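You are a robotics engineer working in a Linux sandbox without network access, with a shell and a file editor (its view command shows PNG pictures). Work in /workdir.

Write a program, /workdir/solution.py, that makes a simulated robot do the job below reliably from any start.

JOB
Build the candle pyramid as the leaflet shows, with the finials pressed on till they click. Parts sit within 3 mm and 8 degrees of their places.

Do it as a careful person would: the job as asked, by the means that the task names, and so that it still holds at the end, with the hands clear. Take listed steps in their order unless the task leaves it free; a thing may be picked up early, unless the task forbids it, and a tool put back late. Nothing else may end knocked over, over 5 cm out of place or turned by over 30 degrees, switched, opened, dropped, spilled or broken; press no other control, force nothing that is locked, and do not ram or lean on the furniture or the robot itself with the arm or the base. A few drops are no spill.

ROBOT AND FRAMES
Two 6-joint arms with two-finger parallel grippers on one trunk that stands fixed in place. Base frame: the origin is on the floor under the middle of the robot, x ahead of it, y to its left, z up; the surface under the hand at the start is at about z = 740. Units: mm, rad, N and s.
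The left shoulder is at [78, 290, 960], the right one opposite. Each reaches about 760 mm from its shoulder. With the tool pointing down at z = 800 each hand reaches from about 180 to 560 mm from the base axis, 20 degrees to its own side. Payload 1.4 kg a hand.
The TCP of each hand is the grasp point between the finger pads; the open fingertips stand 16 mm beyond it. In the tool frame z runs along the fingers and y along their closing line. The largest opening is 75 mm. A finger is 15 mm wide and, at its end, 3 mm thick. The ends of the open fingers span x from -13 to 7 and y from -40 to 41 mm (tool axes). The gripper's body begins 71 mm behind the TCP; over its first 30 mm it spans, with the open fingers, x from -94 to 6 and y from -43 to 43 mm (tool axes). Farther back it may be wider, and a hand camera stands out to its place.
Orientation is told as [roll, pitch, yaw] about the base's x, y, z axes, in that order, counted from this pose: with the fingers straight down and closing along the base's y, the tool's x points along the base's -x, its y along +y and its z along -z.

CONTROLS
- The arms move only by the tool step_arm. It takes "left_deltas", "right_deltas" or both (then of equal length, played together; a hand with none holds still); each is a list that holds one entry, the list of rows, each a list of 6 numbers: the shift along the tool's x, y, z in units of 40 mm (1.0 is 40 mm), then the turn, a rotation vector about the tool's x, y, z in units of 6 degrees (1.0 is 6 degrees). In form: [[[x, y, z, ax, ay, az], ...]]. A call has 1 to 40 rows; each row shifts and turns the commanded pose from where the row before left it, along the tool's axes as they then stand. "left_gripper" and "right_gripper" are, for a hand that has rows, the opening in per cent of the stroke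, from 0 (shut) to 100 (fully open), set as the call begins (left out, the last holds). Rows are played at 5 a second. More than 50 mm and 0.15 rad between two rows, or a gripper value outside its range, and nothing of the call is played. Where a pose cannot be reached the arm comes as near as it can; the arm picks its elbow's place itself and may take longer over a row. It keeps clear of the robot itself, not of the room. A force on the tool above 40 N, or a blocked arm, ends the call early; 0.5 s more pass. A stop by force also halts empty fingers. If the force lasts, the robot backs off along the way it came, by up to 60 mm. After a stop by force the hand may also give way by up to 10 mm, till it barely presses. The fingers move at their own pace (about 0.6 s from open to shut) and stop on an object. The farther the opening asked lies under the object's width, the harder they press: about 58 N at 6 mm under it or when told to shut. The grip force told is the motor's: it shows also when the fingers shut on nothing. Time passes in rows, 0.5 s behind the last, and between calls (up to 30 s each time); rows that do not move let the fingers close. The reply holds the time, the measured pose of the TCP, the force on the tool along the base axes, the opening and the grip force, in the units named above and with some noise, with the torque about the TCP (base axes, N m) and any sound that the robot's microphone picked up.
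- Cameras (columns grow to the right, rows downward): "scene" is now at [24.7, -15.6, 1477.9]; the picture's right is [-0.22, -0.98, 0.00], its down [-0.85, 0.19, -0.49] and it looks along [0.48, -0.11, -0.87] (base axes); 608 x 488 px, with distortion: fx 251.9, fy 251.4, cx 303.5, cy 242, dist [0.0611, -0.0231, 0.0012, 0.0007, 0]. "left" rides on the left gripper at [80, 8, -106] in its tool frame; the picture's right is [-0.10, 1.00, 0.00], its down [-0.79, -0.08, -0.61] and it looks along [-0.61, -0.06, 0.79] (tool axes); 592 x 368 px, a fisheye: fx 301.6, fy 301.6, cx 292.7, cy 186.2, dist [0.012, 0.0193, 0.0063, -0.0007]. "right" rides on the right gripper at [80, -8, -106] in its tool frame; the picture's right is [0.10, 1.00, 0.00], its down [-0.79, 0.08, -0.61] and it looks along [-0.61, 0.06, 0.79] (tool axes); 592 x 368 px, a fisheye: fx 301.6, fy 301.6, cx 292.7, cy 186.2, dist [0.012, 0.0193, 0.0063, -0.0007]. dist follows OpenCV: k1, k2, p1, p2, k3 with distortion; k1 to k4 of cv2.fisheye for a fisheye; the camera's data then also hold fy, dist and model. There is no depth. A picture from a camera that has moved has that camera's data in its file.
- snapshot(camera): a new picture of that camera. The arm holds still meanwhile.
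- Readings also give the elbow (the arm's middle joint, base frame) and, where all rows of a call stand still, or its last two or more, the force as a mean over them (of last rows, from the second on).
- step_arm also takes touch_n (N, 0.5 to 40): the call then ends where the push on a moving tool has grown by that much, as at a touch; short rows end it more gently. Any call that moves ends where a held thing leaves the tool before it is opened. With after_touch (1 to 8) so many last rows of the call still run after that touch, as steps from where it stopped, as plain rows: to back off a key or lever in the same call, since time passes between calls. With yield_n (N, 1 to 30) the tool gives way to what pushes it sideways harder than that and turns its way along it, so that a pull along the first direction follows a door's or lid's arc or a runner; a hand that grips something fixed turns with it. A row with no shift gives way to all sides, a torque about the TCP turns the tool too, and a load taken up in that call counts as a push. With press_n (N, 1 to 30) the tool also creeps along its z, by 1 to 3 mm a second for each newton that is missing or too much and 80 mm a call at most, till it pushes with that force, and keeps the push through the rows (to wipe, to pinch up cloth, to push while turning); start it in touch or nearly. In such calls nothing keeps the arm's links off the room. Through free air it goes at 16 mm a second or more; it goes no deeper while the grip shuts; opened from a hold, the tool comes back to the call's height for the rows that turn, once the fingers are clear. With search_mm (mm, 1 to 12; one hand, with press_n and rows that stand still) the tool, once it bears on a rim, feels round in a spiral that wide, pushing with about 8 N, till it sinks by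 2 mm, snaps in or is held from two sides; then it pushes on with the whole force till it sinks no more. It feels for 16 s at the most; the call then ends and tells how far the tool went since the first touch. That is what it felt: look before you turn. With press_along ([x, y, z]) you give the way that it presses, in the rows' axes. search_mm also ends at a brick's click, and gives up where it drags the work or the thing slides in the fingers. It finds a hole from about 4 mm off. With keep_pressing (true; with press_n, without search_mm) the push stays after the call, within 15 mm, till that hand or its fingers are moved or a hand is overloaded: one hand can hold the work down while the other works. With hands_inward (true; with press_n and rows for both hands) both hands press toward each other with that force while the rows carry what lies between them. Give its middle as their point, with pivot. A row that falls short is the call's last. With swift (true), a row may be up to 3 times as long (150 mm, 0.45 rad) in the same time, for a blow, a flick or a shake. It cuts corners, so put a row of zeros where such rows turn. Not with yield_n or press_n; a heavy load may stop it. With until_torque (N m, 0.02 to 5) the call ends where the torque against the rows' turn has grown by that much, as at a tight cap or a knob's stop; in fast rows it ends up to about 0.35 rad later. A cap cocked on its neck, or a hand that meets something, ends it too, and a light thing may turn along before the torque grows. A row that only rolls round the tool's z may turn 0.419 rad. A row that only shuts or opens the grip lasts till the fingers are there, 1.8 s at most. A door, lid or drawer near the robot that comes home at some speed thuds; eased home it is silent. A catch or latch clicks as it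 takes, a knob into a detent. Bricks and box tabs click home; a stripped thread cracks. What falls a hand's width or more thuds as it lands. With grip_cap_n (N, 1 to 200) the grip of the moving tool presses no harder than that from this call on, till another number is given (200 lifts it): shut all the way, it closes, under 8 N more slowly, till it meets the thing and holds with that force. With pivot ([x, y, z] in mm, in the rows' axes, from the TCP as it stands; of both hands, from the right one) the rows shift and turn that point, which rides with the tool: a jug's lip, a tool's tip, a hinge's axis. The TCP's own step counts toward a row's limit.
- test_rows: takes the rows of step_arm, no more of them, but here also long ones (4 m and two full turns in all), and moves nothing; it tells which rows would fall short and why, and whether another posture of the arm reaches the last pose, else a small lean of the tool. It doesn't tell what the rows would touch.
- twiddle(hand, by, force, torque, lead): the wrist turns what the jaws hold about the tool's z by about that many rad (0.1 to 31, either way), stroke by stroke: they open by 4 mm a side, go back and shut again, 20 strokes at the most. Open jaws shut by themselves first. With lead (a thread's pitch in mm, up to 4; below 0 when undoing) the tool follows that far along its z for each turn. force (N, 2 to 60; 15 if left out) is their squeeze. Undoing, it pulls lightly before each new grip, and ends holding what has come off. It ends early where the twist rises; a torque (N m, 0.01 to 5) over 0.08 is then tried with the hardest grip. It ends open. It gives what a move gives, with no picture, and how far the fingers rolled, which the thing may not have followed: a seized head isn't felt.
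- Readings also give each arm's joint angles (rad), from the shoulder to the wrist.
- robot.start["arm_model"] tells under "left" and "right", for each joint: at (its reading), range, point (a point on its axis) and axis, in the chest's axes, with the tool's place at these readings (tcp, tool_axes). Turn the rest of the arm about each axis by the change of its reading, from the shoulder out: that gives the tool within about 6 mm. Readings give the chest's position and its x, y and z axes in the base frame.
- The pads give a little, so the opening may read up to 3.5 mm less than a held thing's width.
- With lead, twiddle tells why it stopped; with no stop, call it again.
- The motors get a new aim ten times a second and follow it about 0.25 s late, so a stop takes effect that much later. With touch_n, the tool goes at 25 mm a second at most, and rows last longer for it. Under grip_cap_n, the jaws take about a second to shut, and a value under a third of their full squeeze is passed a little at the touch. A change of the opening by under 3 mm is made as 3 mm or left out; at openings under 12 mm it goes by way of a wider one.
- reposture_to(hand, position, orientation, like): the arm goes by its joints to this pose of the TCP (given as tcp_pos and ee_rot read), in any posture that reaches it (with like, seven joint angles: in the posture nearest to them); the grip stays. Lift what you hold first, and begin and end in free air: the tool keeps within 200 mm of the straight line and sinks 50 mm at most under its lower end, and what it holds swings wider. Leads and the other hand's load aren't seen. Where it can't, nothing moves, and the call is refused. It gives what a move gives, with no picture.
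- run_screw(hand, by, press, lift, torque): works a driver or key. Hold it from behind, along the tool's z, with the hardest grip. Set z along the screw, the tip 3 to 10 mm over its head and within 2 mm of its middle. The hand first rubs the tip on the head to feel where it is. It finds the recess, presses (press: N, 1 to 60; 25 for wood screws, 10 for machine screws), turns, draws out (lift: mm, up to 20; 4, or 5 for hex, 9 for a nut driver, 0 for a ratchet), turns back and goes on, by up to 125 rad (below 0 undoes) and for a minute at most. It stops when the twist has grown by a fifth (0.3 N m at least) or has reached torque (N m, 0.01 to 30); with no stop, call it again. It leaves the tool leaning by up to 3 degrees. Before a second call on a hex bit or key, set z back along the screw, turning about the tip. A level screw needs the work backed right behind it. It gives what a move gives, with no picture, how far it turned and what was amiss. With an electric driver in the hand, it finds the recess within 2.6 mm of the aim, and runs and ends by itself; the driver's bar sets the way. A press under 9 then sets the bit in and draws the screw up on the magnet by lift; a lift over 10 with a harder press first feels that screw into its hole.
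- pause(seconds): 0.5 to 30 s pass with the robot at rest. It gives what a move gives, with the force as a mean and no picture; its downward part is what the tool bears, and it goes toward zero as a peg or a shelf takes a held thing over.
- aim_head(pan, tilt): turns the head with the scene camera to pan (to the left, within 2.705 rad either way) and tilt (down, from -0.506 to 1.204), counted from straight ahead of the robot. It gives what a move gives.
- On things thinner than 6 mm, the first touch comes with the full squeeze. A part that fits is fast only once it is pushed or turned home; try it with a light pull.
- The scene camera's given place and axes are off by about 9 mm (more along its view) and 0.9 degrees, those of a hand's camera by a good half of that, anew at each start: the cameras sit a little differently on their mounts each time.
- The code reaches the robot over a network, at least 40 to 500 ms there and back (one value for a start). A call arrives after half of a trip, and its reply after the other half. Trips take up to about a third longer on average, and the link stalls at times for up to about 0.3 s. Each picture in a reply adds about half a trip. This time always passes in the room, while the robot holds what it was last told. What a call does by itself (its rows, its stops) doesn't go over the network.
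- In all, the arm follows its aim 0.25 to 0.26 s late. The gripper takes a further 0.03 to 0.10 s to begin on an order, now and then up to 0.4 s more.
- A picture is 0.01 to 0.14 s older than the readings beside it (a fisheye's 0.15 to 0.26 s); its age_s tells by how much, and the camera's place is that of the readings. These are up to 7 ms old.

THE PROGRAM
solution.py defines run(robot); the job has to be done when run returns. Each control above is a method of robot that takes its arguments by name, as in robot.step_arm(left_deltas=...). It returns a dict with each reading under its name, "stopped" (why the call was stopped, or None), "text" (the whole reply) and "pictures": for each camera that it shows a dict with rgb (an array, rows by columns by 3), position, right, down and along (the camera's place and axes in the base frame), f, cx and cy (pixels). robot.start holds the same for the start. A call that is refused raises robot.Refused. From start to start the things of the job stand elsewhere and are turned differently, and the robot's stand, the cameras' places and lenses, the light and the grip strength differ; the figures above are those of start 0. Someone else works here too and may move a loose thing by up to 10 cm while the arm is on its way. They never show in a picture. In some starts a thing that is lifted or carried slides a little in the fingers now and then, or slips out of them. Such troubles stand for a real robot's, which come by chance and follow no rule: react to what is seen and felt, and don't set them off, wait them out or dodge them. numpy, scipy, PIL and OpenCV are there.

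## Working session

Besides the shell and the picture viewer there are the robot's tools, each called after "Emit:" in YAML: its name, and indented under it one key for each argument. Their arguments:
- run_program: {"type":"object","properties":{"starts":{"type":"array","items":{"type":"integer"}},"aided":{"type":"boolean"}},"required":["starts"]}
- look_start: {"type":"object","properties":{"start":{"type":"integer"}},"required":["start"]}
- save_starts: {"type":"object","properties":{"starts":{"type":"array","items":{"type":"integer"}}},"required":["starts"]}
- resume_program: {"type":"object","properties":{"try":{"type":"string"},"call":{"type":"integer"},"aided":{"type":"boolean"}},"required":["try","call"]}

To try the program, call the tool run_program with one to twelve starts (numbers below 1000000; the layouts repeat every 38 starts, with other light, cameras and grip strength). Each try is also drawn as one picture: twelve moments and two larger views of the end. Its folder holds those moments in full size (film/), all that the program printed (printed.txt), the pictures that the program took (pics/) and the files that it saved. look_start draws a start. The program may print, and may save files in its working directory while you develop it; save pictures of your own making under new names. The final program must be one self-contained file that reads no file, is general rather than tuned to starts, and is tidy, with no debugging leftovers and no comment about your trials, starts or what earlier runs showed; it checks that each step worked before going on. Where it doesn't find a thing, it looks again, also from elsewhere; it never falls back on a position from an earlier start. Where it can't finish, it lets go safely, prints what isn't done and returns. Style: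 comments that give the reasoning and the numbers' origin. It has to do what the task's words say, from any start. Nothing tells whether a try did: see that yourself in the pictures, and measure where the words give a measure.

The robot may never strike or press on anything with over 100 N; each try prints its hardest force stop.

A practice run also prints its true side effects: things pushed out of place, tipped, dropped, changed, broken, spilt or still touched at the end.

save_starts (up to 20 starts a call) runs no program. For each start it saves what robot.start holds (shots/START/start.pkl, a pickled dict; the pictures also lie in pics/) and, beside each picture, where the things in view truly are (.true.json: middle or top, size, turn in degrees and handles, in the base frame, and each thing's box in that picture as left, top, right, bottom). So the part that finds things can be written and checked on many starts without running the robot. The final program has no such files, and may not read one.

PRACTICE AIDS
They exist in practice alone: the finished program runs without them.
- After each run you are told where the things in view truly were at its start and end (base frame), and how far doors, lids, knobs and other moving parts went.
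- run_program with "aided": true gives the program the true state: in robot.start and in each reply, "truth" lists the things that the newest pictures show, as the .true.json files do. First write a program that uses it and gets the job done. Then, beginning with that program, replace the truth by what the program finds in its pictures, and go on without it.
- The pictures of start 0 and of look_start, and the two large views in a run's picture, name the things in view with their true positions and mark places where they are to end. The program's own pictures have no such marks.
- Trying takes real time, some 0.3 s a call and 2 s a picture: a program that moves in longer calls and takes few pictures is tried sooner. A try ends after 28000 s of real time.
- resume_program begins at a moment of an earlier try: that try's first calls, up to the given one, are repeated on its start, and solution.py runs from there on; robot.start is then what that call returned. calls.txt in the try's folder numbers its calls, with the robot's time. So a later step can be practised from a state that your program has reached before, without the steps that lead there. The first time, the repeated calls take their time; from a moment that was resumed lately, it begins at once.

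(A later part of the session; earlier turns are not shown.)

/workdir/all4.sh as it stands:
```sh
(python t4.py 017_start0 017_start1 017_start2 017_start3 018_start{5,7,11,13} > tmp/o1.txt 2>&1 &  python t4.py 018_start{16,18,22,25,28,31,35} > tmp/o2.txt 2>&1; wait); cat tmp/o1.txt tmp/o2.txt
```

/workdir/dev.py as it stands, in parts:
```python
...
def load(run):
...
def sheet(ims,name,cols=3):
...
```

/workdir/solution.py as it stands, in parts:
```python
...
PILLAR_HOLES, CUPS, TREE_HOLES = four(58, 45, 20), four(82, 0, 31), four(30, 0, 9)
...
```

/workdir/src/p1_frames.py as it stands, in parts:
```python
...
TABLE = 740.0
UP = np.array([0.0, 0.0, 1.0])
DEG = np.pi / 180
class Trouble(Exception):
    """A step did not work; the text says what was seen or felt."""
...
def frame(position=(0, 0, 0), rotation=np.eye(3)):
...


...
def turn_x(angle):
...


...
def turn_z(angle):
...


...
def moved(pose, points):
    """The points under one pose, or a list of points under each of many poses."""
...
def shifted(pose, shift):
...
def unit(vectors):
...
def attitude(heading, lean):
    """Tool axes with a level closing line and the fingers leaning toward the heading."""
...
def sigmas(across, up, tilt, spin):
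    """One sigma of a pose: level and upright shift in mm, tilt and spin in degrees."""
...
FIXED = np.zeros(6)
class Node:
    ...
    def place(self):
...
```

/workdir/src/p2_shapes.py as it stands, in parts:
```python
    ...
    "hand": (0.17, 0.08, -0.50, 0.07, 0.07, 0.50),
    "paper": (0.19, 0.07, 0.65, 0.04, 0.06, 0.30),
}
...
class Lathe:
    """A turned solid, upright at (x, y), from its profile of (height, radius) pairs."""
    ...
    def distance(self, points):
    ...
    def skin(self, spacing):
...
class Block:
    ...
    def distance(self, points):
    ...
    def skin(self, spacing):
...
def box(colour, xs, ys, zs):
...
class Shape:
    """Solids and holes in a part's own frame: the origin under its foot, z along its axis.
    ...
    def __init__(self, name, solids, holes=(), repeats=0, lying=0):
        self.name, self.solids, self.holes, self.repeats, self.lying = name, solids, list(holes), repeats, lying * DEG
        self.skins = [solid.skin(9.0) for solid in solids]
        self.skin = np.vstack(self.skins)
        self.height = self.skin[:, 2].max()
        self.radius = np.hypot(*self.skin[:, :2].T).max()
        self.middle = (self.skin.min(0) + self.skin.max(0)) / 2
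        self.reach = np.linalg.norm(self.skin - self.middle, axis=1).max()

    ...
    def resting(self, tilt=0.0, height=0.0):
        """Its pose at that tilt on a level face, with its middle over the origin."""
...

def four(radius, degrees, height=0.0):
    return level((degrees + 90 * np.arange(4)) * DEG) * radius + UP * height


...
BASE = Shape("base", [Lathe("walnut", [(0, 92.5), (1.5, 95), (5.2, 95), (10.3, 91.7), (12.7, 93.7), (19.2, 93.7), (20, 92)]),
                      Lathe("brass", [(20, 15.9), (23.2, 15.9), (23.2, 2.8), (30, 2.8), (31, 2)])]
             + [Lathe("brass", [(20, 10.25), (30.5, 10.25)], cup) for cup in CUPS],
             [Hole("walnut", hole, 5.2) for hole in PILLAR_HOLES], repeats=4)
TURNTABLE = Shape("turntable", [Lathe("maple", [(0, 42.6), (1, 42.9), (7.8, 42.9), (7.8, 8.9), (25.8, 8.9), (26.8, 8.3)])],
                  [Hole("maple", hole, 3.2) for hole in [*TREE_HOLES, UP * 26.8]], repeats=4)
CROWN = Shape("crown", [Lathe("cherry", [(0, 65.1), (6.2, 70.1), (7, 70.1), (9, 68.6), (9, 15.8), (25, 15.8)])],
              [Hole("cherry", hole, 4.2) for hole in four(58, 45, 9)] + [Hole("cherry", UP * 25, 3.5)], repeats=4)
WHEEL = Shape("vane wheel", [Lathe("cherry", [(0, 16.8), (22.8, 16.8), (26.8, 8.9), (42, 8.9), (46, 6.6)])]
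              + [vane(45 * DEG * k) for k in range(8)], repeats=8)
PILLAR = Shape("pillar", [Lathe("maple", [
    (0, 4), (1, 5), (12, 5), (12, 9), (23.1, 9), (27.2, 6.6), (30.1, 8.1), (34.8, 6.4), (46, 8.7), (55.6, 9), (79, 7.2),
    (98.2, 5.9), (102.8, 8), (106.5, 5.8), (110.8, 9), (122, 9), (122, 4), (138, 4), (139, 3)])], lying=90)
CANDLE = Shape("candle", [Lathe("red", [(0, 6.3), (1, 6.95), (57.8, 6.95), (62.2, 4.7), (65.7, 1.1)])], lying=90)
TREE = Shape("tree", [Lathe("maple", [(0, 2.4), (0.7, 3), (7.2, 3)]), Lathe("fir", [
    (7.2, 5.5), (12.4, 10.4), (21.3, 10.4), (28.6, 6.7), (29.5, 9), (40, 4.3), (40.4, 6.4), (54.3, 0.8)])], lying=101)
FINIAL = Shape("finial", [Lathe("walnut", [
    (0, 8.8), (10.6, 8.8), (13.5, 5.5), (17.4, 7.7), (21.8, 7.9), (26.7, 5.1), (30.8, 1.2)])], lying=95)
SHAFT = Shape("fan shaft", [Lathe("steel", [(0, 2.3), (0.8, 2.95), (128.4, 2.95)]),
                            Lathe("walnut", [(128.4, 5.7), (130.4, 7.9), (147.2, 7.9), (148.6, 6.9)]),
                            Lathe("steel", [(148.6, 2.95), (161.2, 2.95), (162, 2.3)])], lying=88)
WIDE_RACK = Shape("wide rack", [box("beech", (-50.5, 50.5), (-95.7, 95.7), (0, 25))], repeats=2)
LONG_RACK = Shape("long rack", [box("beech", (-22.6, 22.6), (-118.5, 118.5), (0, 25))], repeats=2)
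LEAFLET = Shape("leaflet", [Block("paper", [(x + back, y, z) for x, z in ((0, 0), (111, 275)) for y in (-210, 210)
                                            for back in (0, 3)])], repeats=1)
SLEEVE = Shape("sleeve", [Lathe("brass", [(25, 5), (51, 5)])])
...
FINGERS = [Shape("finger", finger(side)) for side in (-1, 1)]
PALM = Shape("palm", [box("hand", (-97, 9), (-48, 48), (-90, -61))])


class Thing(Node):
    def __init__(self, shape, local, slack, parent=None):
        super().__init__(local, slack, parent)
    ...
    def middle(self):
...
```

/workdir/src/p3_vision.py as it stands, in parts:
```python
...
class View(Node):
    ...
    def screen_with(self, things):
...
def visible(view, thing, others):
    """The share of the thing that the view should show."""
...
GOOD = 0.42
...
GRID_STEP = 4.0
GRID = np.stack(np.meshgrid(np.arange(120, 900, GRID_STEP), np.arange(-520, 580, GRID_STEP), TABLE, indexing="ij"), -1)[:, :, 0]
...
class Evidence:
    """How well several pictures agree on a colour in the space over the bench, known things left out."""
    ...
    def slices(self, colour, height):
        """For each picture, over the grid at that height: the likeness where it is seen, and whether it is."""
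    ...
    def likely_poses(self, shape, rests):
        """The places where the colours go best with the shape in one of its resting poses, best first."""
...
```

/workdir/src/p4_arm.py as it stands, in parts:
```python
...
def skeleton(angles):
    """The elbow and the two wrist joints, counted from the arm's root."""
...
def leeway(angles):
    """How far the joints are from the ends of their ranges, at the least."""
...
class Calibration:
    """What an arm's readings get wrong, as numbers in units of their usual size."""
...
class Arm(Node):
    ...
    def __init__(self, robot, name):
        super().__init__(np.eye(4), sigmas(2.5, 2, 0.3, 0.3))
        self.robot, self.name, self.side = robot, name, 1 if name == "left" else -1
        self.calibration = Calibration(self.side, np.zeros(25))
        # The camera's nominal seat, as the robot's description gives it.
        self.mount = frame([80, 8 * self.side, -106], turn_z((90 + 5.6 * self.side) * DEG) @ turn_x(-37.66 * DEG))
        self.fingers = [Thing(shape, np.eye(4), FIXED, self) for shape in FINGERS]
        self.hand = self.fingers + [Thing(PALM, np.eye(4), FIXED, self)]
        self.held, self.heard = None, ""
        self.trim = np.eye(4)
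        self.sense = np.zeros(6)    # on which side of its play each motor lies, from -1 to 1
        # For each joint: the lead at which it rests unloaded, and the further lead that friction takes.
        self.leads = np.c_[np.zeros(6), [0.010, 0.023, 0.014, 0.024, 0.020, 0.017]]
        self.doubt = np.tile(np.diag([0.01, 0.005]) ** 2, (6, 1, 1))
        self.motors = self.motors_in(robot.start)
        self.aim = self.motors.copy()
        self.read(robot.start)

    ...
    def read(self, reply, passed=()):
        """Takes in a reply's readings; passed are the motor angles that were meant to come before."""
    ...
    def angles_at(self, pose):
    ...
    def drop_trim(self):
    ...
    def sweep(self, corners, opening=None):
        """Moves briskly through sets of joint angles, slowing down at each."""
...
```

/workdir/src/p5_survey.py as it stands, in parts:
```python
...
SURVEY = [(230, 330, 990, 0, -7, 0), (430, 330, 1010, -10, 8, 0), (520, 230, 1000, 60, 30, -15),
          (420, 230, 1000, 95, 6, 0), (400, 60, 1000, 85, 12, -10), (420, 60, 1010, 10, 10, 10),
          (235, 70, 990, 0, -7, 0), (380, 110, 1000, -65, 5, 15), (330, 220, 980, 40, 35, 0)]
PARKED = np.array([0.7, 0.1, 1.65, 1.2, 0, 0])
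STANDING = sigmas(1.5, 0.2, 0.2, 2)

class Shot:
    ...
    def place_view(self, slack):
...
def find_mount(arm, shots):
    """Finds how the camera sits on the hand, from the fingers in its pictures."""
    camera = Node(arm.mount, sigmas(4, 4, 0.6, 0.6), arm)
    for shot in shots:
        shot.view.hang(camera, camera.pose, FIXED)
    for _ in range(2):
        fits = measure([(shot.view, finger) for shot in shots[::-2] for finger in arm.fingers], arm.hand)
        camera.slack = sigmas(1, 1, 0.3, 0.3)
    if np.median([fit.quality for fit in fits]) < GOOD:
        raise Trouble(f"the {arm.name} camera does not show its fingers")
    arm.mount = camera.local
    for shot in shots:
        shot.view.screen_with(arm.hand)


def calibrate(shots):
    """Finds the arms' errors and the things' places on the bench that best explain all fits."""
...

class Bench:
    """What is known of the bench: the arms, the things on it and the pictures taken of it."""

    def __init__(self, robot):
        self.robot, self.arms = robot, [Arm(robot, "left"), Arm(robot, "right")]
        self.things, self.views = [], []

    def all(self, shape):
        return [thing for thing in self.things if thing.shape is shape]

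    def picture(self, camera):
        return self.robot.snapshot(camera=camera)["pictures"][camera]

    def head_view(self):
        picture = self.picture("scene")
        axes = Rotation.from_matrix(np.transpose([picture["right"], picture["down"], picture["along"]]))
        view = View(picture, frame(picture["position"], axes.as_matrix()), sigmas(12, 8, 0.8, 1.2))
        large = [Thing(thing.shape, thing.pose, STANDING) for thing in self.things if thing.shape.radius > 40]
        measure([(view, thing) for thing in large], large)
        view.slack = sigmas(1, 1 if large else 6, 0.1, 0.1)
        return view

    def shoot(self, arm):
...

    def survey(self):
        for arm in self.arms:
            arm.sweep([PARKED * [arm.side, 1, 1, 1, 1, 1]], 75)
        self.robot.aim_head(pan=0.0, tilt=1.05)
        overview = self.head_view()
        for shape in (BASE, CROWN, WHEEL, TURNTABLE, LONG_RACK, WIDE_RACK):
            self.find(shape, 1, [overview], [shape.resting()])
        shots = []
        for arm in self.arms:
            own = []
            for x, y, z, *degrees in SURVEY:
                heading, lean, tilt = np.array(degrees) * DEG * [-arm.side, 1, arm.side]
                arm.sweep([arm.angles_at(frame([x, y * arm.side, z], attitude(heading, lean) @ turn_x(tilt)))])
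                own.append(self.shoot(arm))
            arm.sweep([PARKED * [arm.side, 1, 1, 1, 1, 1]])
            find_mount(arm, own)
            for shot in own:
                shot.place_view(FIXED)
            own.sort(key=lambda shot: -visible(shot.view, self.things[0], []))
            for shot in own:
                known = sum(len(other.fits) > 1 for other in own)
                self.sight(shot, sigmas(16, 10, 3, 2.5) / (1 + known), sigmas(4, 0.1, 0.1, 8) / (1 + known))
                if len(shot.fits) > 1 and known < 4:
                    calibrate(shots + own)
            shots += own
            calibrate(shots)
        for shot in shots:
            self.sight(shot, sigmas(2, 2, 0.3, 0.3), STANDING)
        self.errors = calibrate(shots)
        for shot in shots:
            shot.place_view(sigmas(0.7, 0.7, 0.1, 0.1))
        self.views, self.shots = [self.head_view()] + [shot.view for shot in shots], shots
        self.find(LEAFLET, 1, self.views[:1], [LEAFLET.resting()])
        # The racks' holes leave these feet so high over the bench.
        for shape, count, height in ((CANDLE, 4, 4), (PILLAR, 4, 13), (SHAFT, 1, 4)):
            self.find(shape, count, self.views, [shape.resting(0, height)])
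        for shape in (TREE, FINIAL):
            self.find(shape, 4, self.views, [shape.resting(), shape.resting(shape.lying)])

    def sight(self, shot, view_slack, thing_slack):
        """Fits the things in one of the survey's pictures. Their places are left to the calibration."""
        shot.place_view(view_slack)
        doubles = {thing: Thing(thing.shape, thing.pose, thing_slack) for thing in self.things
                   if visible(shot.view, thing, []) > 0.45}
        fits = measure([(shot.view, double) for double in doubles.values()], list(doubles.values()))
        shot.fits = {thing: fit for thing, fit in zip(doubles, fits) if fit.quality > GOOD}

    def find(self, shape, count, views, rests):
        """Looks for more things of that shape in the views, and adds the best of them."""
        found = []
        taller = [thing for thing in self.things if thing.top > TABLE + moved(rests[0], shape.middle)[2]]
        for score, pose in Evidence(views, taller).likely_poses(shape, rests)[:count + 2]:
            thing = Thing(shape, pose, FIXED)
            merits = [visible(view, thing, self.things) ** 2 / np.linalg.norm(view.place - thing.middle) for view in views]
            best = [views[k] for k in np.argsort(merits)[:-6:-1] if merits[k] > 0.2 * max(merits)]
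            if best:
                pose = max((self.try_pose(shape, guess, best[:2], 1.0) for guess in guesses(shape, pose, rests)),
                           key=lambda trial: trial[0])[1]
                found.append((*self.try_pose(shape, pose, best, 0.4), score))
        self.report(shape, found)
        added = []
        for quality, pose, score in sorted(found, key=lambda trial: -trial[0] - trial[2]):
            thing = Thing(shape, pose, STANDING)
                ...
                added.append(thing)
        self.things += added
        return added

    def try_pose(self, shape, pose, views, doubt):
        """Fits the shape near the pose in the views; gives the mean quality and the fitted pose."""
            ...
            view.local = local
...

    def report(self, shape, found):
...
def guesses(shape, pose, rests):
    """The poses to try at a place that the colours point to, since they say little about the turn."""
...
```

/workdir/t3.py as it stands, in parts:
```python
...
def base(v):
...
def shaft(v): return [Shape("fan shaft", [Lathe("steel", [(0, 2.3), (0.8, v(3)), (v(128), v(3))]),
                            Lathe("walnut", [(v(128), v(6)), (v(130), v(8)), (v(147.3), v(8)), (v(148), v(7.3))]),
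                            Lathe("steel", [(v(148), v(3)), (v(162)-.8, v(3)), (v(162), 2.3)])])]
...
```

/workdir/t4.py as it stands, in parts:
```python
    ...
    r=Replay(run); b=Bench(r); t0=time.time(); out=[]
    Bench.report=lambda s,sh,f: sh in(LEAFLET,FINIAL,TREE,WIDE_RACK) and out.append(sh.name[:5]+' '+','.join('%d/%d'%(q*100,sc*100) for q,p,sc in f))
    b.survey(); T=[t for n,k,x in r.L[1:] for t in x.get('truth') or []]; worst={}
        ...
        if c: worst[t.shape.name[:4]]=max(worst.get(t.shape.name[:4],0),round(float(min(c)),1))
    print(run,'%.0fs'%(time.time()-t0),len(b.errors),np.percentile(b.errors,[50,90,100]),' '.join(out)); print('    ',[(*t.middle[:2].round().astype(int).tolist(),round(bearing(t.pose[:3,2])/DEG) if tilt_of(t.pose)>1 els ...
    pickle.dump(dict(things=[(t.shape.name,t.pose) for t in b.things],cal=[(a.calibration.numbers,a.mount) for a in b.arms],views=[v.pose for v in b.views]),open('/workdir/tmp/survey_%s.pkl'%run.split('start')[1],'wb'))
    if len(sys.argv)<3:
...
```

View /workdir/tmp/a.png

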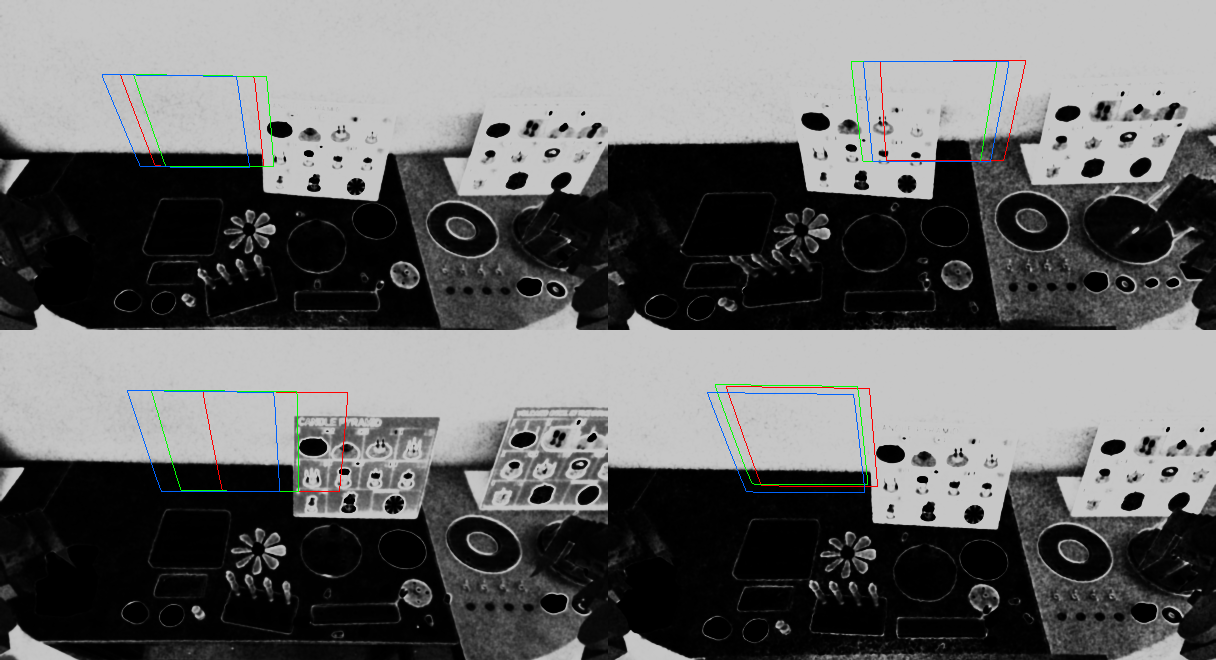

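```bash
cd /workdir && python - <<'E'
s=open('src/p2_shapes.py').read()
s=s.replace('''    "paper": (0.19, 0.07, 0.65, 0.04, 0.06, 0.30),''','''    "paper": (0.19, 0.07, 0.80, 0.04, 0.06, 0.30),
    "grey": (0.12, 0.16, 0.10, 0.04, 0.05, 0.30),''')
s=s.replace("""        self.skins = [solid.skin(9.0) for solid in solids]
""","""        self.skins = [solid.skin(np.clip(np.ptp(solid.skin(30.0), axis=0).max() / 20, 2.5, 9)) for solid in solids]
""")
open('src/p2_shapes.py','w').write(s)
s=open('src/p5_survey.py').read()
a=s.index("    def survey(self):"); b=s.index("    def sight(self")
s=s[:a]+'''    def survey(self):
        """Calibrates both arms on the large things, then finds all the others."""
        for arm in self.arms:
            arm.sweep([arm.parked], 75)
        self.robot.aim_head(pan=0.0, tilt=1.05)
        overview = self.head_view()
        for shape in LARGE:
            self.find(shape, 1, [overview], [shape.resting()])
        shots = []
        for arm in self.arms:
            own = self.tour(arm)
            find_mount(arm, own)
            own.sort(key=lambda shot: -visible(shot.view, self.things[0], []))
            for shot in own:
                known = sum(len(other.fits) > 1 for other in own)
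                self.sight(shot, sigmas(16, 10, 3, 2.5) / (1 + known), sigmas(4, 0.1, 0.1, 8) / (1 + known))
                if len(shot.fits) > 1 and known < 4:
                    calibrate(shots + own)
            shots += own
            calibrate(shots)
        for shot in shots:
            self.sight(shot, sigmas(2, 2, 0.3, 0.3), STANDING)
        self.errors = calibrate(shots)
        for shot in shots:
            shot.place_view(sigmas(0.7, 0.7, 0.1, 0.1))
        # What the hands do not see clearly as well was a false find of the head's coarse picture.
        self.things = [thing for thing in self.things
                       if sum(shot.fits[thing].quality > 0.6 for shot in shots if thing in shot.fits) > 1]
        self.views = [self.head_view()] + [shot.view for shot in shots]
        for shape in LARGE:
            self.find(shape, 1, self.views, [shape.resting()])
        # The leaflet has the wall's colour, so only its edges tell where behind the base it stands.
        behind = [(0, frame(self.one(BASE).place + [x, y, 0])) for x in (160, 210) for y in range(-120, 121, 60)]
        self.find(LEAFLET, 1, self.views[:1], [LEAFLET.resting()], behind)
        # The racks' holes leave these feet so high over the bench.
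        for shape, count, height in ((CANDLE, 4, 4), (PILLAR, 4, 13), (SHAFT, 1, 4)):
            self.find(shape, count, self.views, [shape.resting(0, height)])
        self.things += [Thing(SLEEVE, frame([*shaft.place[:2], TABLE]), STANDING) for shaft in self.all(SHAFT)]
        for shape in (TREE, FINIAL):
            self.find(shape, 4, self.views, shape.rests())
        self.clutter = clutter_in(Evidence(self.views, self.things))

    def tour(self, arm):
        shots = []
        for x, y, z, *degrees in SURVEY:
            heading, lean, tilt = np.array(degrees) * DEG * [-arm.side, 1, arm.side]
            arm.sweep([arm.angles_at(frame([x, y * arm.side, z], attitude(heading, lean) @ turn_x(tilt)))])
            shots.append(self.shoot(arm))
        arm.sweep([arm.parked])
        return shots

'''+s[b:]
a=s.index("    def find(self"); b=s.index("    def try_pose(self")
s=s[:a]+'''    def find(self, shape, count, views, rests, places=None):
        """Looks in the views for things of that shape, till there are so many, and gives the new ones."""
        found, count = [], count - len(self.all(shape))
        if count > 0 and places is None:
            taller = [thing for thing in self.things if thing.top > TABLE + moved(rests[0], shape.middle)[2]]
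            places = Evidence(views, taller).likely_poses(shape, rests)[:count + 3]
        for score, pose in places or ():
            thing = Thing(shape, pose, FIXED)
            merits = [visible(view, thing, self.things) ** 2 / np.linalg.norm(view.place - thing.middle) for view in views]
            best = [views[k] for k in np.argsort(merits)[:-6:-1] if merits[k] > 0.2 * max(merits)]
            if best:
                pose = max((self.try_pose(shape, guess, best[:2], 1.0) for guess in guesses(shape, pose, rests)),
                           key=lambda trial: trial[0])[1]
                found.append((*self.try_pose(shape, pose, best, 0.4), score))
        self.report(shape, found)
        added = []
        for quality, pose, score in sorted(found, key=lambda trial: -trial[0] - trial[2]):
            thing = Thing(shape, pose, STANDING)
            if quality > GOOD and len(added) < count and all(
                    np.linalg.norm(thing.middle - other.middle) > 14 for other in added + self.all(shape)):
                added.append(thing)
        self.things += added
        return added

'''+s[b:]
s=s.replace('''PARKED = np.array([0.7, 0.1, 1.65, 1.2, 0, 0])
''','''LARGE = BASE, CROWN, WHEEL, TURNTABLE, LONG_RACK, WIDE_RACK
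''')
s=s.replace("""        shot.view.screen_with(arm.hand)
""","""        shot.view.screen_with(arm.hand)
        shot.place_view(FIXED)
""")
s=s.replace("""    def picture(self, camera):""","""    def one(self, shape):
        if not self.all(shape):
            raise Trouble(f"the {shape.name} is not to be seen")
        return self.all(shape)[0]

    def picture(self, camera):""")
s=s.replace("if thing.shape.radius > 40]","if thing.shape in LARGE]")
s=s.replace('''class Bench:''','''def clutter_in(evidence):
    """Heights over the grid for whatever else stands about, which is all that is not bare table."""
    green, grey = (evidence.slices(colour, 0).sum(0) for colour in ("bench", "grey"))
    seen = green[..., 1]
    unknown = ndimage.binary_opening((seen > 1.5) & (green[..., 0] + grey[..., 0] < 0.25 * seen), np.ones((3, 3)))
    # The other kit, on the table to the right, has tall rods.
    beside = ~ndimage.binary_dilation((green[..., 0] > 0.6 * seen + 0.1).sum(0) > 10, iterations=30)
    return np.maximum(55 * unknown, 180 * beside)


class Bench:''')
open('src/p5_survey.py','w').write(s)
s=open('src/p2_shapes.py').read()
s=s.replace('''

def four(radius''','''
    def rests(self):
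        return [self.resting()] + [self.resting(self.lying)] * (self.lying > 0)


def four(radius''')
s=s.replace('''PALM = Shape("palm", [box("hand", (-97, 9), (-48, 48), (-90, -61))])
''','''# The gripper's slide, its end block, its motor, and the camera with its stalk.
PALM = Shape("palm", [box("hand", (-97, 9), (-48, 48), (-90, -61)), box("hand", (-97, -72), (-30, 30), (-110, -90)),
                      Lathe("hand", [(-200, 31), (-90, 31)], (-44, 0)),
                      box("hand", (72, 102), (-22, 22), (-133, -103)), box("hand", (-15, 72), (-16, 16), (-131, -115))])
''')
open('src/p2_shapes.py','w').write(s)
s=open('src/p4_arm.py').read()
s=s.replace("""        self.hand = self.fingers + [Thing(PALM, np.eye(4), FIXED, self)]
""","""        self.hand = self.fingers + [Thing(PALM, np.eye(4), FIXED, self)]
        self.parked = np.array([0.7 * self.side, 0.1, 1.65, 1.2, 0, 0])
""")
open('src/p4_arm.py','w').write(s)
s=open('src/p2_shapes.py').read()
s=s.replace('''# The gripper's slide, its end block, its motor, and the camera with its stalk.
PALM = Shape("palm", [box("hand", (-97, 9), (-48, 48), (-90, -61)), box("hand", (-97, -72), (-30, 30), (-110, -90)),
                      Lathe("hand", [(-200, 31), (-90, 31)], (-44, 0)),
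                      box("hand", (72, 102), (-22, 22), (-133, -103)), box("hand", (-15, 72), (-16, 16), (-131, -115))])
''','''PALM = Shape("palm", [box("hand", (-97, 9), (-48, 48), (-90, -61))])
# What a hand's own camera does not see: the gripper's end block and motor, the camera and its stalk.
WRIST = Shape("wrist", [box("hand", (-97, -72), (-30, 30), (-110, -90)), Lathe("hand", [(-200, 31), (-90, 31)], (-44, 0)),
                        box("hand", (74, 100), (-21, 21), (-131, -105)), box("hand", (-15, 74), (-16, 16), (-131, -115))])
''')
open('src/p2_shapes.py','w').write(s)
s=open('t4.py').read()
s=s.replace("views=[v.pose for v in b.views]","clutter=b.clutter").replace("sh in(LEAFLET,FINIAL,TREE,WIDE_RACK) and","f and sh in(LEAFLET,FINIAL,WIDE_RACK) and").replace("for q,p,sc in f)","for q,p,sc in sorted(f,key=lambda t:-t[0])[:6 if sh is FINIAL else 1])").replace("len(b.errors),","len(b.things),")
open('t4.py','w').write(s)
E
cat > src/p6_plan.py <<'E'
# ---------------------------------------------------------------- room to move

def hand_points(opening):
    """Points on a hand's surface in its tool frame, closest together at the fingertips."""
    return np.vstack([FINGER_POINTS * [1, side, 1] + [0, side * opening / 2, 0] for side in (-1, 1)] + [BODY_POINTS])


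FINGER_POINTS = np.vstack([solid.skin(spacing) for solid, spacing in zip(FINGERS[1].solids, (4, 8, 13, 13))])
BODY_POINTS = np.vstack([solid.skin(15.0) for solid in PALM.solids + WRIST.solids])
BALL = unit(np.array([corner for corner in itertools.product((-1, 0, 1), repeat=3) if any(corner)]))


def link_points(arm, angles):
    """Points on the forearm and the wrist, as balls of 42 mm along them."""
    elbow, wrist, sideways = np.moveaxis(skeleton(angles + arm.calibration.zeros), -2, 0)
    centres = np.stack([wrist + (elbow - wrist) * share for share in np.linspace(0, 1, 6)] + [sideways], -2)
    return (centres[..., None, :] + 42 * BALL).reshape(*angles.shape[:-1], 7 * len(BALL), 3) + arm.calibration.root


class Relief:
    """The heights of all that stands on the bench, on a grid of 1 mm, widened by a range of margins.

    Hands come and go from straight above, so the room under an overhang is of no use to them.
    """
    CORNER, CELLS = np.array([0, -700]), (1000, 1460)
    MARGINS = np.array([0, 1, 2, 3, 4, 6, 8, 11, 15, 20, 26])

    def __init__(self, things, clutter):
        first = ((self.CORNER - GRID[0, 0, :2]) / GRID_STEP)
        cells = [np.clip(np.round(first[k] + np.arange(self.CELLS[k]) / GRID_STEP), 0, GRID.shape[k] - 1) for k in (0, 1)]
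        heights = np.int16(clutter[np.ix_(*(index.astype(int) for index in cells))])
        heights[:138] = 152     # the platform that the arms stand on
        for thing in things:
            for points in thing.shape.skins:
                self.raise_under(heights, moved(thing.pose, points) - [*self.CORNER, TABLE])
        layers = [heights]
        for step in np.diff(self.MARGINS):
            disc = np.hypot(*np.mgrid[-step:step + 1, -step:step + 1]) < step + 0.2 + 0.3 * (len(layers) % 2)
            layers.append(cv2.dilate(layers[-1], np.uint8(disc)))
        self.layers = np.stack(layers)

    @staticmethod
    def raise_under(heights, points):
        low = np.maximum(points[:, :2].min(0) - 1, 0).astype(int)
        window = heights[low[0]:max(int(points[:, 0].max()) + 2, 0), low[1]:max(int(points[:, 1].max()) + 2, 0)]
        solid, corners = np.zeros_like(window), np.int32(np.round(points[:, :2] - low))[:, ::-1]
        for height in np.unique(np.round(points[:, 2])) if window.size else ():
            cv2.fillConvexPoly(solid, cv2.convexHull(corners[points[:, 2] >= height - 1]), float(height))
        np.maximum(window, solid, out=window)

    def gaps(self, points, sideways=0.0, below=0.0):
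        """For each list of points, the least level distance to anything, less the allowances."""
        x, y = (np.clip(points[..., k] + (0.5 - self.CORNER[k]), 0, self.CELLS[k] - 1).astype(np.int32) for k in (0, 1))
        height = points[..., 2] - TABLE - below
        near = height < self.layers[-1][x, y]
        gaps = np.full(near.shape, 40.0, np.float32)
        gaps[near] = np.r_[-1, self.MARGINS][(height[near] >= self.layers[:, x[near], y[near]]).sum(0)]
        return (gaps - sideways).min(-1)

    def hand_gaps(self, poses, points):
        # The farther from the TCP, the less exactly the hand's shape and place are known.
        allowance = np.clip(np.linalg.norm(points, axis=1) / 20 - 1.5, 0, 5)
        return self.gaps(moved(np.float32(poses), np.float32(points)), allowance, 1.2 + allowance)


# ---------------------------------------------------------------- grasps

SPINS = frame(rotation=turn_z(np.arange(0, 360, 10) * DEG))
PICK_ROOM, RELEASE_ROOM = 11.0, 6.0     # how much wider than the part the fingers open
HOVER = 40.0


class Grasps:
    """The ways to hold a part across its axis, as tool poses in the part's frame.

    The pads meet the axis at one of the heights, one of the depths beyond the TCP, with the
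    fingers at one of the leans (degrees) from the axis. A keyed part has holes to line up.
    """

    def __init__(self, shape, width, heights, depths, leans, keyed=False):
        self.width, self.keyed = width, keyed
        numbers = np.array(list(itertools.product(heights, depths, leans)))
        poses = frame(numbers[:, :1] * UP, attitude(0, numbers[:, 2] * DEG)) @ frame(-numbers[:, 1:2] * UP)
        free = [shape.distance(points).min() > 0.8 for points in moved(poses, hand_points(width + 3))]
        self.poses, (height, depth, lean) = poses[free], numbers[free].T
        # A small forward lean gives the hand's camera its best view, and a deep grip holds best.
        self.costs = ((lean - 20) / 60) ** 2 + depth / 20 + 2 * (height != heights[0])


GRASPS = {
    TURNTABLE: Grasps(TURNTABLE, 18, [21.5], [7], range(-20, 70, 5), keyed=True),
    CROWN: Grasps(CROWN, 32, [22], [7], range(-20, 70, 5), keyed=True),
    WHEEL: Grasps(WHEEL, 18, [39], [7], range(-20, 70, 5)),
    TREE: Grasps(TREE, 21, [21], [7, 10], range(-110, 111, 10)),
    PILLAR: Grasps(PILLAR, 18, [116.5, 56], [2, 10], range(-100, 101, 10)),
    CANDLE: Grasps(CANDLE, 14, [50], [2, 11], range(-100, 101, 10)),
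    FINIAL: Grasps(FINIAL, 18, [12], [7, 11], range(-110, 111, 10)),
    SHAFT: Grasps(SHAFT, 16, [140], [4, 11], range(-100, 101, 10)),
}


def pose_costs(arm, poses, relief, opening):
    """How awkward each tool pose is to come down to; infinite where it is out of reach or has no room."""
    flat = poses.reshape(-1, 4, 4)
    angles = arm.angles_at(flat)
    # A nearly straight elbow has little reach left for corrections.
    spare = np.minimum(leeway(angles - [0, 0, 0.12, 0, 0, 0]), leeway(arm.angles_at(shifted(flat, HOVER * UP))))
    left, points = np.flatnonzero(spare > 0.06), hand_points(opening)
    for some in (points[ConvexHull(points).vertices], points[::6], points):
        gaps = relief.hand_gaps(flat[left], some)
        left, gaps = left[gaps >= 1], gaps[gaps >= 1]
    costs = np.full(len(flat), np.inf)
    costs[left] = 6 / gaps.clip(None, 15) + 0.15 / spare[left].clip(None, 0.5) + 0.25 * (angles[left, 4:] ** 2).sum(1)
    costs[left[relief.gaps(link_points(arm, angles[left]), 8, 8) < 0]] = np.inf
    return costs.reshape(poses.shape[:-2])


def grasp_costs(arms, shape, pose, relief, room):
    """The costs of holding a part at that pose, by arm, grasp, free choice of spin, and spin that must be kept."""
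    grasps = GRASPS[shape]
    tools = pose @ SPINS @ grasps.poses[:, None]
    costs = np.array([pose_costs(arm, tools, relief, grasps.width + room) + grasps.costs[:, None] / 2 for arm in arms])
    return costs.reshape(len(arms), len(tools), 4 if grasps.keyed else len(SPINS), -1)


E
bash all4.sh | cut -c1-150 | grep -v '^   '
```

```text
017_start0 27s 25 [ 3.5  6.8 10.5] wide  85/50 leafl 72/0 finia 81/67,79/59,77/69,76/60,45/38,45/48
017_start1 25s 25 [ 4.4  8.4 12.2] wide  85/69 leafl 73/0 finia 86/62,81/61,79/70,72/64,42/46,41/41
017_start2 27s 25 [ 3.9  8.5 15.1] wide  76/57 leafl 72/0 finia 81/58,81/52,73/56,68/72,45/47,43/48
017_start3 26s 25 [ 7.6 14.1 26.9] wide  83/72 leafl 64/0 finia 83/61,83/68,81/73,55/40,33/41,32/40
018_start5 24s 23 [ 3.7  8.3 17.9] wide  65/54 leafl 69/0 finia 82/70,81/63,79/69,65/77,53/45,47/49
018_start7 26s 25 [ 4.   7.5 14. ] wide  81/61 leafl 67/0 finia 87/71,85/62,85/70,84/73,41/48,38/45
018_start11 25s 25 [ 4.   7.8 11.8] wide  80/57 leafl 69/0 finia 78/69,76/74,75/70,73/70,52/40,51/38
018_start13 24s 25 [ 5.   8.9 13.8] wide  79/62 leafl 69/0 finia 83/75,82/69,82/64,80/72,40/43,39/36
018_start16 28s 25 [ 5.  10.4 17.7] wide  83/70 leafl 60/0 finia 83/58,83/70,77/58,76/58,43/48,41/45
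018_start18 27s 25 [ 4.   8.  10.2] wide  83/72 leafl 67/0 finia 86/62,84/67,75/77,69/53,38/46,35/41
018_start22 27s 25 [ 4.3  8.2 11.8] wide  74/69 leafl 70/0 finia 80/70,79/71,66/47,52/50,48/43,40/42
018_start25 27s 25 [2.9 4.9 7.7] wide  85/62 leafl 73/0 finia 83/65,83/67,82/70,82/77,44/46,44/46
018_start28 28s 25 [ 3.6  7.2 15.8] wide  83/71 leafl 69/0 finia 83/60,81/71,80/58,77/73,46/43,36/42
018_start31 25s 25 [ 5.   7.9 10.7] wide  82/58 leafl 73/0 finia 78/58,77/57,76/70,76/61,44/39,40/46
018_start35 26s 25 [ 4.   9.  13.8] wide  83/64 leafl 69/0 finia 84/69,83/63,79/61,66/70,44/47,39/46
```

```bash
cd /workdir && cat >> d2.py <<'E'
SHAPES={s.name:s for s in list(globals().values()) if isinstance(s,Shape)}
def load_survey(n):
    import mock
    d=pickle.load(open(f'/workdir/tmp/survey_{n}.pkl','rb')); b=globals().get('Builder',Bench)(mock.M(int(n)%38)); b.clutter=d['clutter']
    b.things=[Thing(SHAPES[k],p,STANDING) for k,p in d['things']]
    for a,(c,m) in zip(b.arms,d['cal']): a.calibration=Calibration(a.side,c); a.mount=m; a.drop_trim()
    return b
def relief_image(r,k=0):
    h=r.layers[k][100:950,200:1300]; return cv2.applyColorMap(np.uint8(np.clip(np.sqrt(h.clip(0))*17,0,255)),cv2.COLORMAP_TURBO)[::-1,::-1,::-1].copy()
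E
cat > t7.py <<'E'
from d2 import *
print(len(hand_points(10)),{s.name:len(g.poses) for s,g in GRASPS.items()},{s.name:len(s.skin) for s in SHAPES.values()})
ims=[]
for n in (3,5,2,11,22,18):
    b=load_survey(n); t=time.time(); r=Relief(b.things,b.clutter); t1=time.time()-t
    t=time.time(); c=grasp_costs(b.arms,TREE,b.one(TREE).pose,Relief([x for x in b.things if x is not b.one(TREE)],b.clutter),11)
    print(n,round(t1,2),round(time.time()-t-t1,2),np.isfinite(c).sum(),c.min((1,2,3)),[len(b.all(s)) for s in(CANDLE,PILLAR,SHAFT,TREE,FINIAL)],[t.middle[:2].round() for t in b.all(FINIAL)]); ims.append(cv2.resize(relief_image(r),None,fx=.5,fy=.5,interpolation=cv2.INTER_AREA))
sheet(ims,'a',3)
E
time python t7.py
```

```text
975 {'turntable': 18, 'crown': 18, 'vane wheel': 18, 'tree': 46, 'pillar': 79, 'candle': 42, 'finial': 46, 'fan shaft': 42} {'base': 2119, 'turntable': 641, 'crown': 651, 'vane wheel': 4057, 'pillar': 259, 'candle': 310, 'tree': 523, 'finial': 367, 'fan shaft': 466, 'wide rack': 616, 'long rack': 428, 'leaflet': 2449, 'sleeve': 162, 'palm': 1160, 'wrist': 3136}
3 0.09 0.03 481 [1.01 1.02] [4, 4, 1, 4, 4] [array([561.,  11.]), array([304., -41.]), array([ 323., -185.]), array([ 189., -112.])]
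5 0.06 0.02 351 [0.88 0.89] [4, 4, 0, 4, 4] [array([378., -27.]), array([330., -29.]), array([ 242., -159.]), array([571.,  58.])]
2 0.06 0.01 3 [ inf 4.96] [4, 4, 1, 4, 4] [array([ 719., -150.]), array([ 356., -144.]), array([ 352., -186.]), array([ 353., -401.])]
11 0.07 -0.0 30 [2.32 2.12] [4, 4, 1, 4, 4] [array([742., -67.]), array([ 399., -236.]), array([ 536., -131.]), array([ 468., -160.])]
22 0.05 0.02 375 [0.89 0.88] [4, 4, 1, 4, 4] [array([316.,  22.]), array([319., -44.]), array([191., 199.]), array([200., -33.])]
18 0.06 0.01 2 [ inf 5.07] [4, 4, 1, 4, 4] [array([571.,  18.]), array([ 345., -301.]), array([ 297., -330.]), array([209., -86.])]
real	0m3.437s
user	0m3.051s
sys	0m0.156s
```

View /workdir/tmp/a.png

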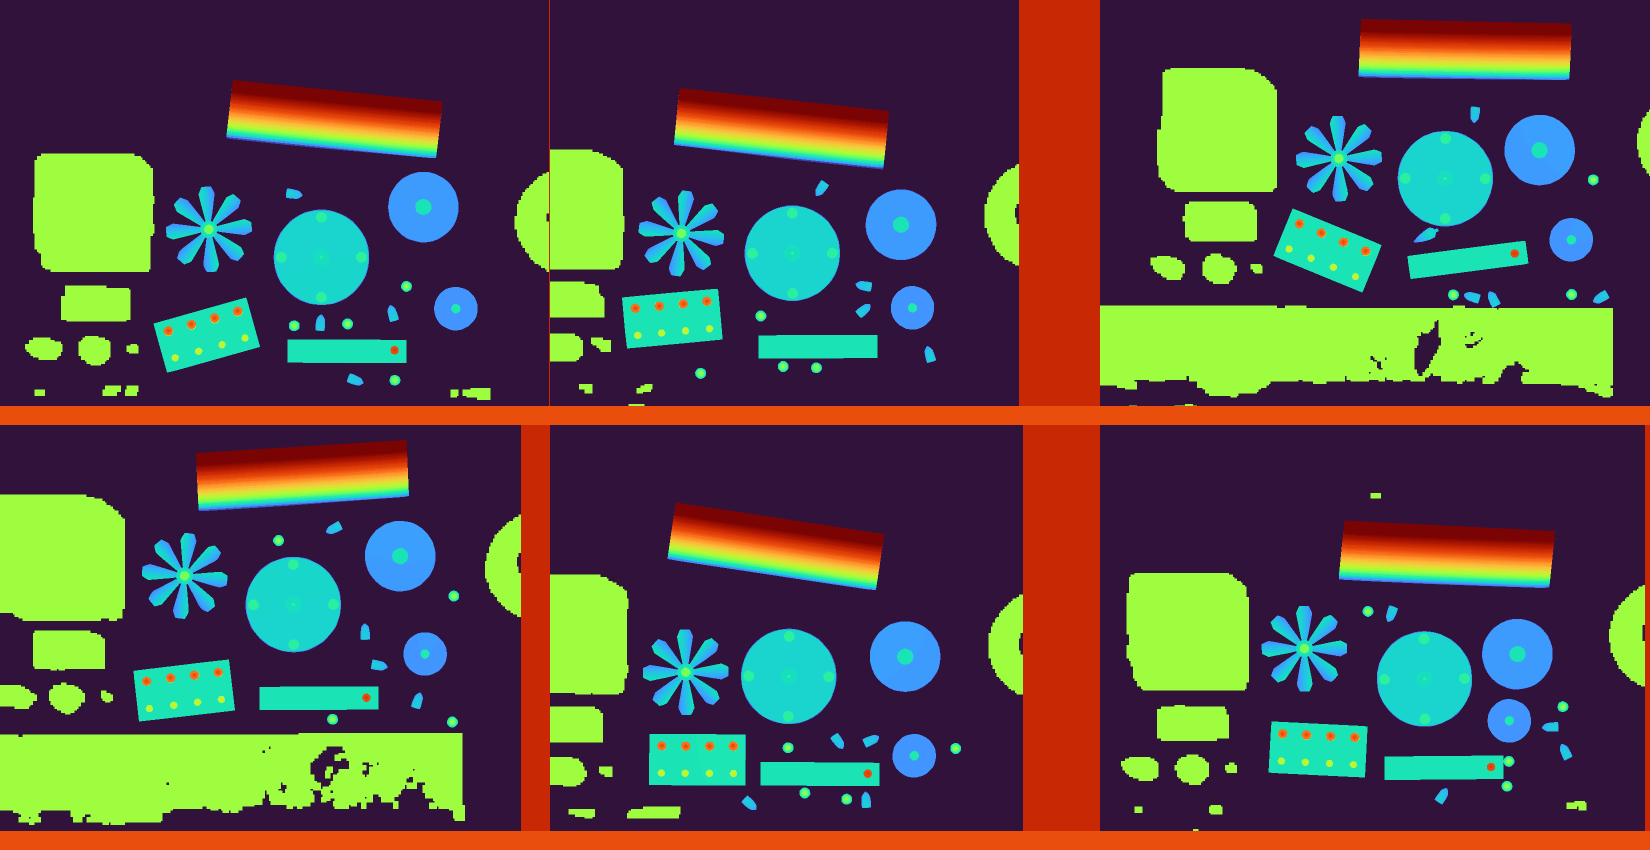

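```bash
cd /workdir && python - <<'E'
s=open('src/p5_survey.py').read()
a=s.index("def clutter_in"); b=s.index("class Bench:")
s=s[:a]+'''def map_bench(evidence):
    """Over the grid: where the bench is bare, and heights for whatever else stands about."""
    green, grey = (evidence.slices(colour, 0).sum(0) for colour in ("bench", "grey"))
    seen = green[..., 1]
    bare = green[..., 0] > 0.6 * seen + 0.1
    unknown = ndimage.binary_opening((seen > 1.5) & (green[..., 0] + grey[..., 0] < 0.25 * seen), np.ones((3, 3)))
    unknown[:np.argmax(bare.sum(1) > 80) + 3] = False   # the floor before the bench
    beside = ~ndimage.binary_dilation(bare.sum(0) > 10, iterations=30)  # the next table's kit has tall rods
    return bare, np.maximum(55 * unknown, 180 * beside)


'''+s[b:]
s=s.replace("self.clutter = clutter_in(","self.bare, self.clutter = map_bench(")
a=s.index("        # The racks' holes leave"); b=s.index("        self.things += [Thing(SLEEVE")
s=s[:a]+'''        for shape, count, rack, feet in RACKED:
            holes = [(0, frame(foot)) for thing in self.all(rack) for foot in moved(thing.pose, np.array(feet))]
            for places in (holes, None):
                self.find(shape, count, self.views, [shape.resting(0, feet[0][2])], places)
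'''+s[b:]
s=s.replace('''STANDING =''','''# Where in their racks the feet of the long parts may stand.
RACKED = [(CANDLE, 4, WIDE_RACK, [(x, y, 4) for x in (-27, 27) for y in (-72, -24, 24, 72)]),
          (PILLAR, 4, WIDE_RACK, [(x, y, 13) for x in (-27, 27) for y in (-72, -24, 24, 72)]),
          (SHAFT, 1, LONG_RACK, [(0, y, 4) for y in (-94.5, 94.5)])]
STANDING =''',1)
s=s.replace("        for score, pose in places or ():","        for score, pose in places if count > 0 else ():")
open('src/p5_survey.py','w').write(s)
s=open('t4.py').read()
s=s.replace("clutter=b.clutter","clutter=b.clutter,bare=b.bare").replace("sh in(LEAFLET,FINIAL,WIDE_RACK)","sh in(CANDLE,PILLAR,SHAFT)").replace("6 if sh is FINIAL else 1","5").replace("'%d/%d'%(q*100,sc*100)","'%d'%(q*100)")
open('t4.py','w').write(s)
s=open('d2.py').read()
s=s.replace("b.clutter=d['clutter']","b.clutter=d['clutter']; b.bare=d['bare']")
open('d2.py','w').write(s)
E
bash all4.sh | cut -c1-150 | grep -v '^   '
cat > t8.py <<'E'
from d2 import *
def slots(base):
    yield TURNTABLE,[base@frame([0,0,23.2])]
    yield TREE,base@frame(TREE_HOLES+UP*16)
    yield PILLAR,base@frame(PILLAR_HOLES-UP*12)
    yield CANDLE,base@frame(CUPS-UP*10)
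    yield CROWN,[base@frame(UP*130)]
    yield FINIAL,base@frame(PILLAR_HOLES+UP*119)
    yield SHAFT,[base@frame(UP*35)]
    yield WHEEL,[base@frame(UP*184)]
for n in (0,1,2,3,5,7,11,13,16,18,22,25,28,31,35):
    b=load_survey(n); base=b.one(BASE); o=f'{n} {base.place[:2].round()} '; done=[]
    for sh,S in slots(base.pose):
        o+='| '+sh.name[:2]+' '
        for s in sorted(S,key=lambda s:-s[0,3]):
            best=None
            for p in b.all(sh):
                if p in done: continue
                r=Relief([t for t in b.things if t is not p],b.clutter)
                A=grasp_costs(b.arms,sh,p.pose,r,11).min(2); B=grasp_costs(b.arms,sh,s,r,6).min(2); c=min((A+B).min(),50+min(A.min(),50))
                if best is None or c<best[0]: best=c,p,A,B
            c,p,A,B=best; i=np.unravel_index((A+B).argmin(),A.shape); g=GRASPS[sh].poses[i[1]]
            o+=('%s%d:%.0f '%('LR'[i[0]],round(np.arctan2(g[0,2],-g[2,2])/DEG),c) if c<50 else ('NOPICK' if A.min()>99 else '')+('NOPUT' if B.min()>99 else '')+'st ')
            p.local=s; done.append(p)
    print(o)
E
time python t8.py
```

```text
017_start0 22s 25 [ 3.5  6.8 10.5] candl 92,90,90,88,14 pilla 72,71,70,69,19 fan s 61,13
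017_start1 22s 25 [ 4.4  8.4 12.2] candl 91,90,89,87,13 pilla 68,66,65,63,49 fan s 61,11
017_start2 22s 25 [ 3.9  8.5 15.1] candl 92,90,89,87,13 pilla 76,76,72,69,67 fan s 57,10
017_start3 21s 25 [ 7.6 14.1 26.9] candl 89,89,79,70,14 pilla 74,71,70,68,22 fan s 62,11
018_start5 20s 25 [ 3.7  8.3 17.9] candl 90,90,89,88,12 pilla 68,68,65,63,24 fan s 60,8
018_start7 21s 25 [ 4.   7.5 14. ] candl 92,89,89,88,12 pilla 76,75,75,71,18 fan s 66,10
018_start11 20s 25 [ 4.   7.8 11.8] candl 92,89,88,88,14 pilla 74,72,71,69,26 fan s 58,12
018_start13 20s 25 [ 5.   8.9 13.8] candl 90,89,88,71,13 pilla 69,68,68,67,66 fan s 59,9
018_start16 22s 25 [ 5.  10.4 17.7] candl 91,89,89,88,13 pilla 65,63,61,59,17 fan s 63,10
018_start18 21s 25 [ 4.   8.  10.2] candl 90,89,84,81,14 pilla 75,75,74,71,69 fan s 61,10
018_start22 22s 25 [ 4.3  8.2 11.8] candl 91,91,90,89,14 pilla 67,67,66,64,16 fan s 63,15
018_start25 20s 25 [2.9 4.9 7.7] candl 93,89,87,87,13 pilla 77,77,76,74,71 fan s 66,10
018_start28 21s 25 [ 3.6  7.2 15.8] candl 91,90,90,87,12 pilla 69,68,58,57,24 fan s 64,10
018_start31 21s 25 [ 5.   7.9 10.7] candl 91,90,88,88,12 pilla 75,72,70,67,66 fan s 58,7
018_start35 21s 25 [ 4.   9.  13.8] candl 88,87,87,87,13 pilla 78,77,77,76,74 fan s 59,10
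0 [581. -48.] | tu R30:2 | tr R40:2 R40:3 L40:3 L50:4 | pi R40:2 R50:2 R40:2 L30:2 | ca NOPUTst R50:2 L40:2 R40:2 | cr R35:2 | fi R70:5 st st st | fa R40:2 | va L55:2 
1 [546. -26.] | tu R25:2 | tr R30:2 L40:3 R30:2 NOPICKst | pi L40:2 R40:2 R30:2 R40:2 | ca NOPUTst L30:2 R50:2 R30:3 | cr R35:2 | fi R80:4 R80:4 R80:4 st | fa R40:2 | va L45:2 
2 [592. -91.] | tu R30:2 | tr R40:2 L50:3 R40:3 st | pi R50:2 R40:2 L40:2 L50:2 | ca NOPUTst L40:2 R50:2 L40:2 | cr R35:2 | fi R80:4 R80:4 R-70:11 NOPICKst | fa R40:2 | va R60:3 
3 [435. -43.] | tu R20:2 | tr R20:2 R10:2 L20:2 R-30:6 | pi L20:2 R30:2 L20:2 L20:2 | ca R20:2 R20:2 R50:2 R40:2 | cr R20:2 | fi NOPICKst NOPICKst NOPICKst NOPICKst | fa R20:2 | va L30:2 
5 [443. 115.] | tu R30:2 | tr L20:2 L0:3 L30:6 R30:8 | pi L20:2 L20:2 L20:2 L20:2 | ca L20:2 R50:2 L20:2 R50:2 | cr L35:2 | fi R70:3 R80:5 st NOPICKst | fa L20:2 | va L25:2 
7 [615. -38.] | tu R40:2 | tr R50:2 R40:3 L40:3 R50:4 | pi R50:2 L50:2 R40:2 L40:2 | ca NOPUTst R50:2 L40:2 R40:2 | cr R45:2 | fi R80:4 R70:4 R90:5 st | fa R50:2 | va L55:3 
11 [590.  13.] | tu R40:2 | tr R50:2 R40:3 L40:3 NOPICKst | pi R50:2 L40:2 L40:2 L30:2 | ca NOPUTst R50:2 L30:2 L40:2 | cr R45:2 | fi R80:4 R70:5 NOPICKst NOPICKst | fa L40:2 | va L45:2 
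13 [599. 116.] | tu L30:2 | tr L30:2 L50:4 st st | pi L50:2 L40:2 L30:2 L20:2 | ca NOPUTst R60:2 L30:2 L40:2 | cr L45:2 | fi R80:4 R70:6 st NOPICKst | fa L40:2 | va L40:2 
16 [517. -91.] | tu R20:2 | tr R20:3 R20:4 NOPICKst NOPICKst | pi R30:2 R30:2 R20:2 R40:2 | ca R30:5 L30:2 R50:2 R30:2 | cr R25:2 | fi R70:4 R90:5 st NOPICKst | fa R30:2 | va R45:2 
18 [441. -50.] | tu R20:2 | tr R20:2 R40:2 R50:7 R50:6 | pi R20:2 R30:2 L20:2 L20:2 | ca R20:2 R50:2 R20:2 R40:2 | cr R20:2 | fi R70:3 R70:4 NOPICKst NOPICKst | fa L30:2 | va L35:2 
22 [447. 122.] | tu L20:2 | tr L30:2 L20:2 R-10:5 R30:10 | pi L20:2 L20:2 L20:2 L20:2 | ca L20:2 L20:2 R40:2 R50:2 | cr R35:2 | fi R70:4 NOPICKst NOPICKst NOPICKst | fa L20:2 | va L25:2 
25 [595.   8.] | tu R40:2 | tr L40:2 R40:3 L40:3 R30:3 | pi R50:2 L50:2 L40:2 L30:2 | ca NOPUTst R50:2 L40:2 R40:2 | cr R50:2 | fi R50:3 st st NOPICKst | fa L50:2 | va L50:2 
28 [527. -52.] | tu R20:2 | tr R40:3 R0:6 st st | pi R30:2 R40:2 R30:2 L30:2 | ca R30:6 R50:2 L30:2 R40:2 | cr R25:2 | fi R70:3 st st NOPICKst | fa R30:2 | va R45:2 
31 [ 598. -103.] | tu R30:2 | tr R40:2 R40:3 L50:3 R40:2 | pi R40:2 R50:2 R50:2 L40:2 | ca NOPUTst R50:2 L40:2 R40:2 | cr R40:2 | fi R70:4 R70:6 st NOPICKst | fa R40:2 | va R60:2 
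35 [614. -45.] | tu R40:2 | tr R40:2 R40:3 L50:3 R30:2 | pi R50:2 L50:2 R40:2 L40:2 | ca NOPUTst R50:2 L40:2 L40:2 | cr R45:2 | fi R70:4 R70:6 R90:6 L90:6 | fa R50:2 | va L55:2 
real	1m3.457s
user	1m1.134s
sys	0m0.285s
```

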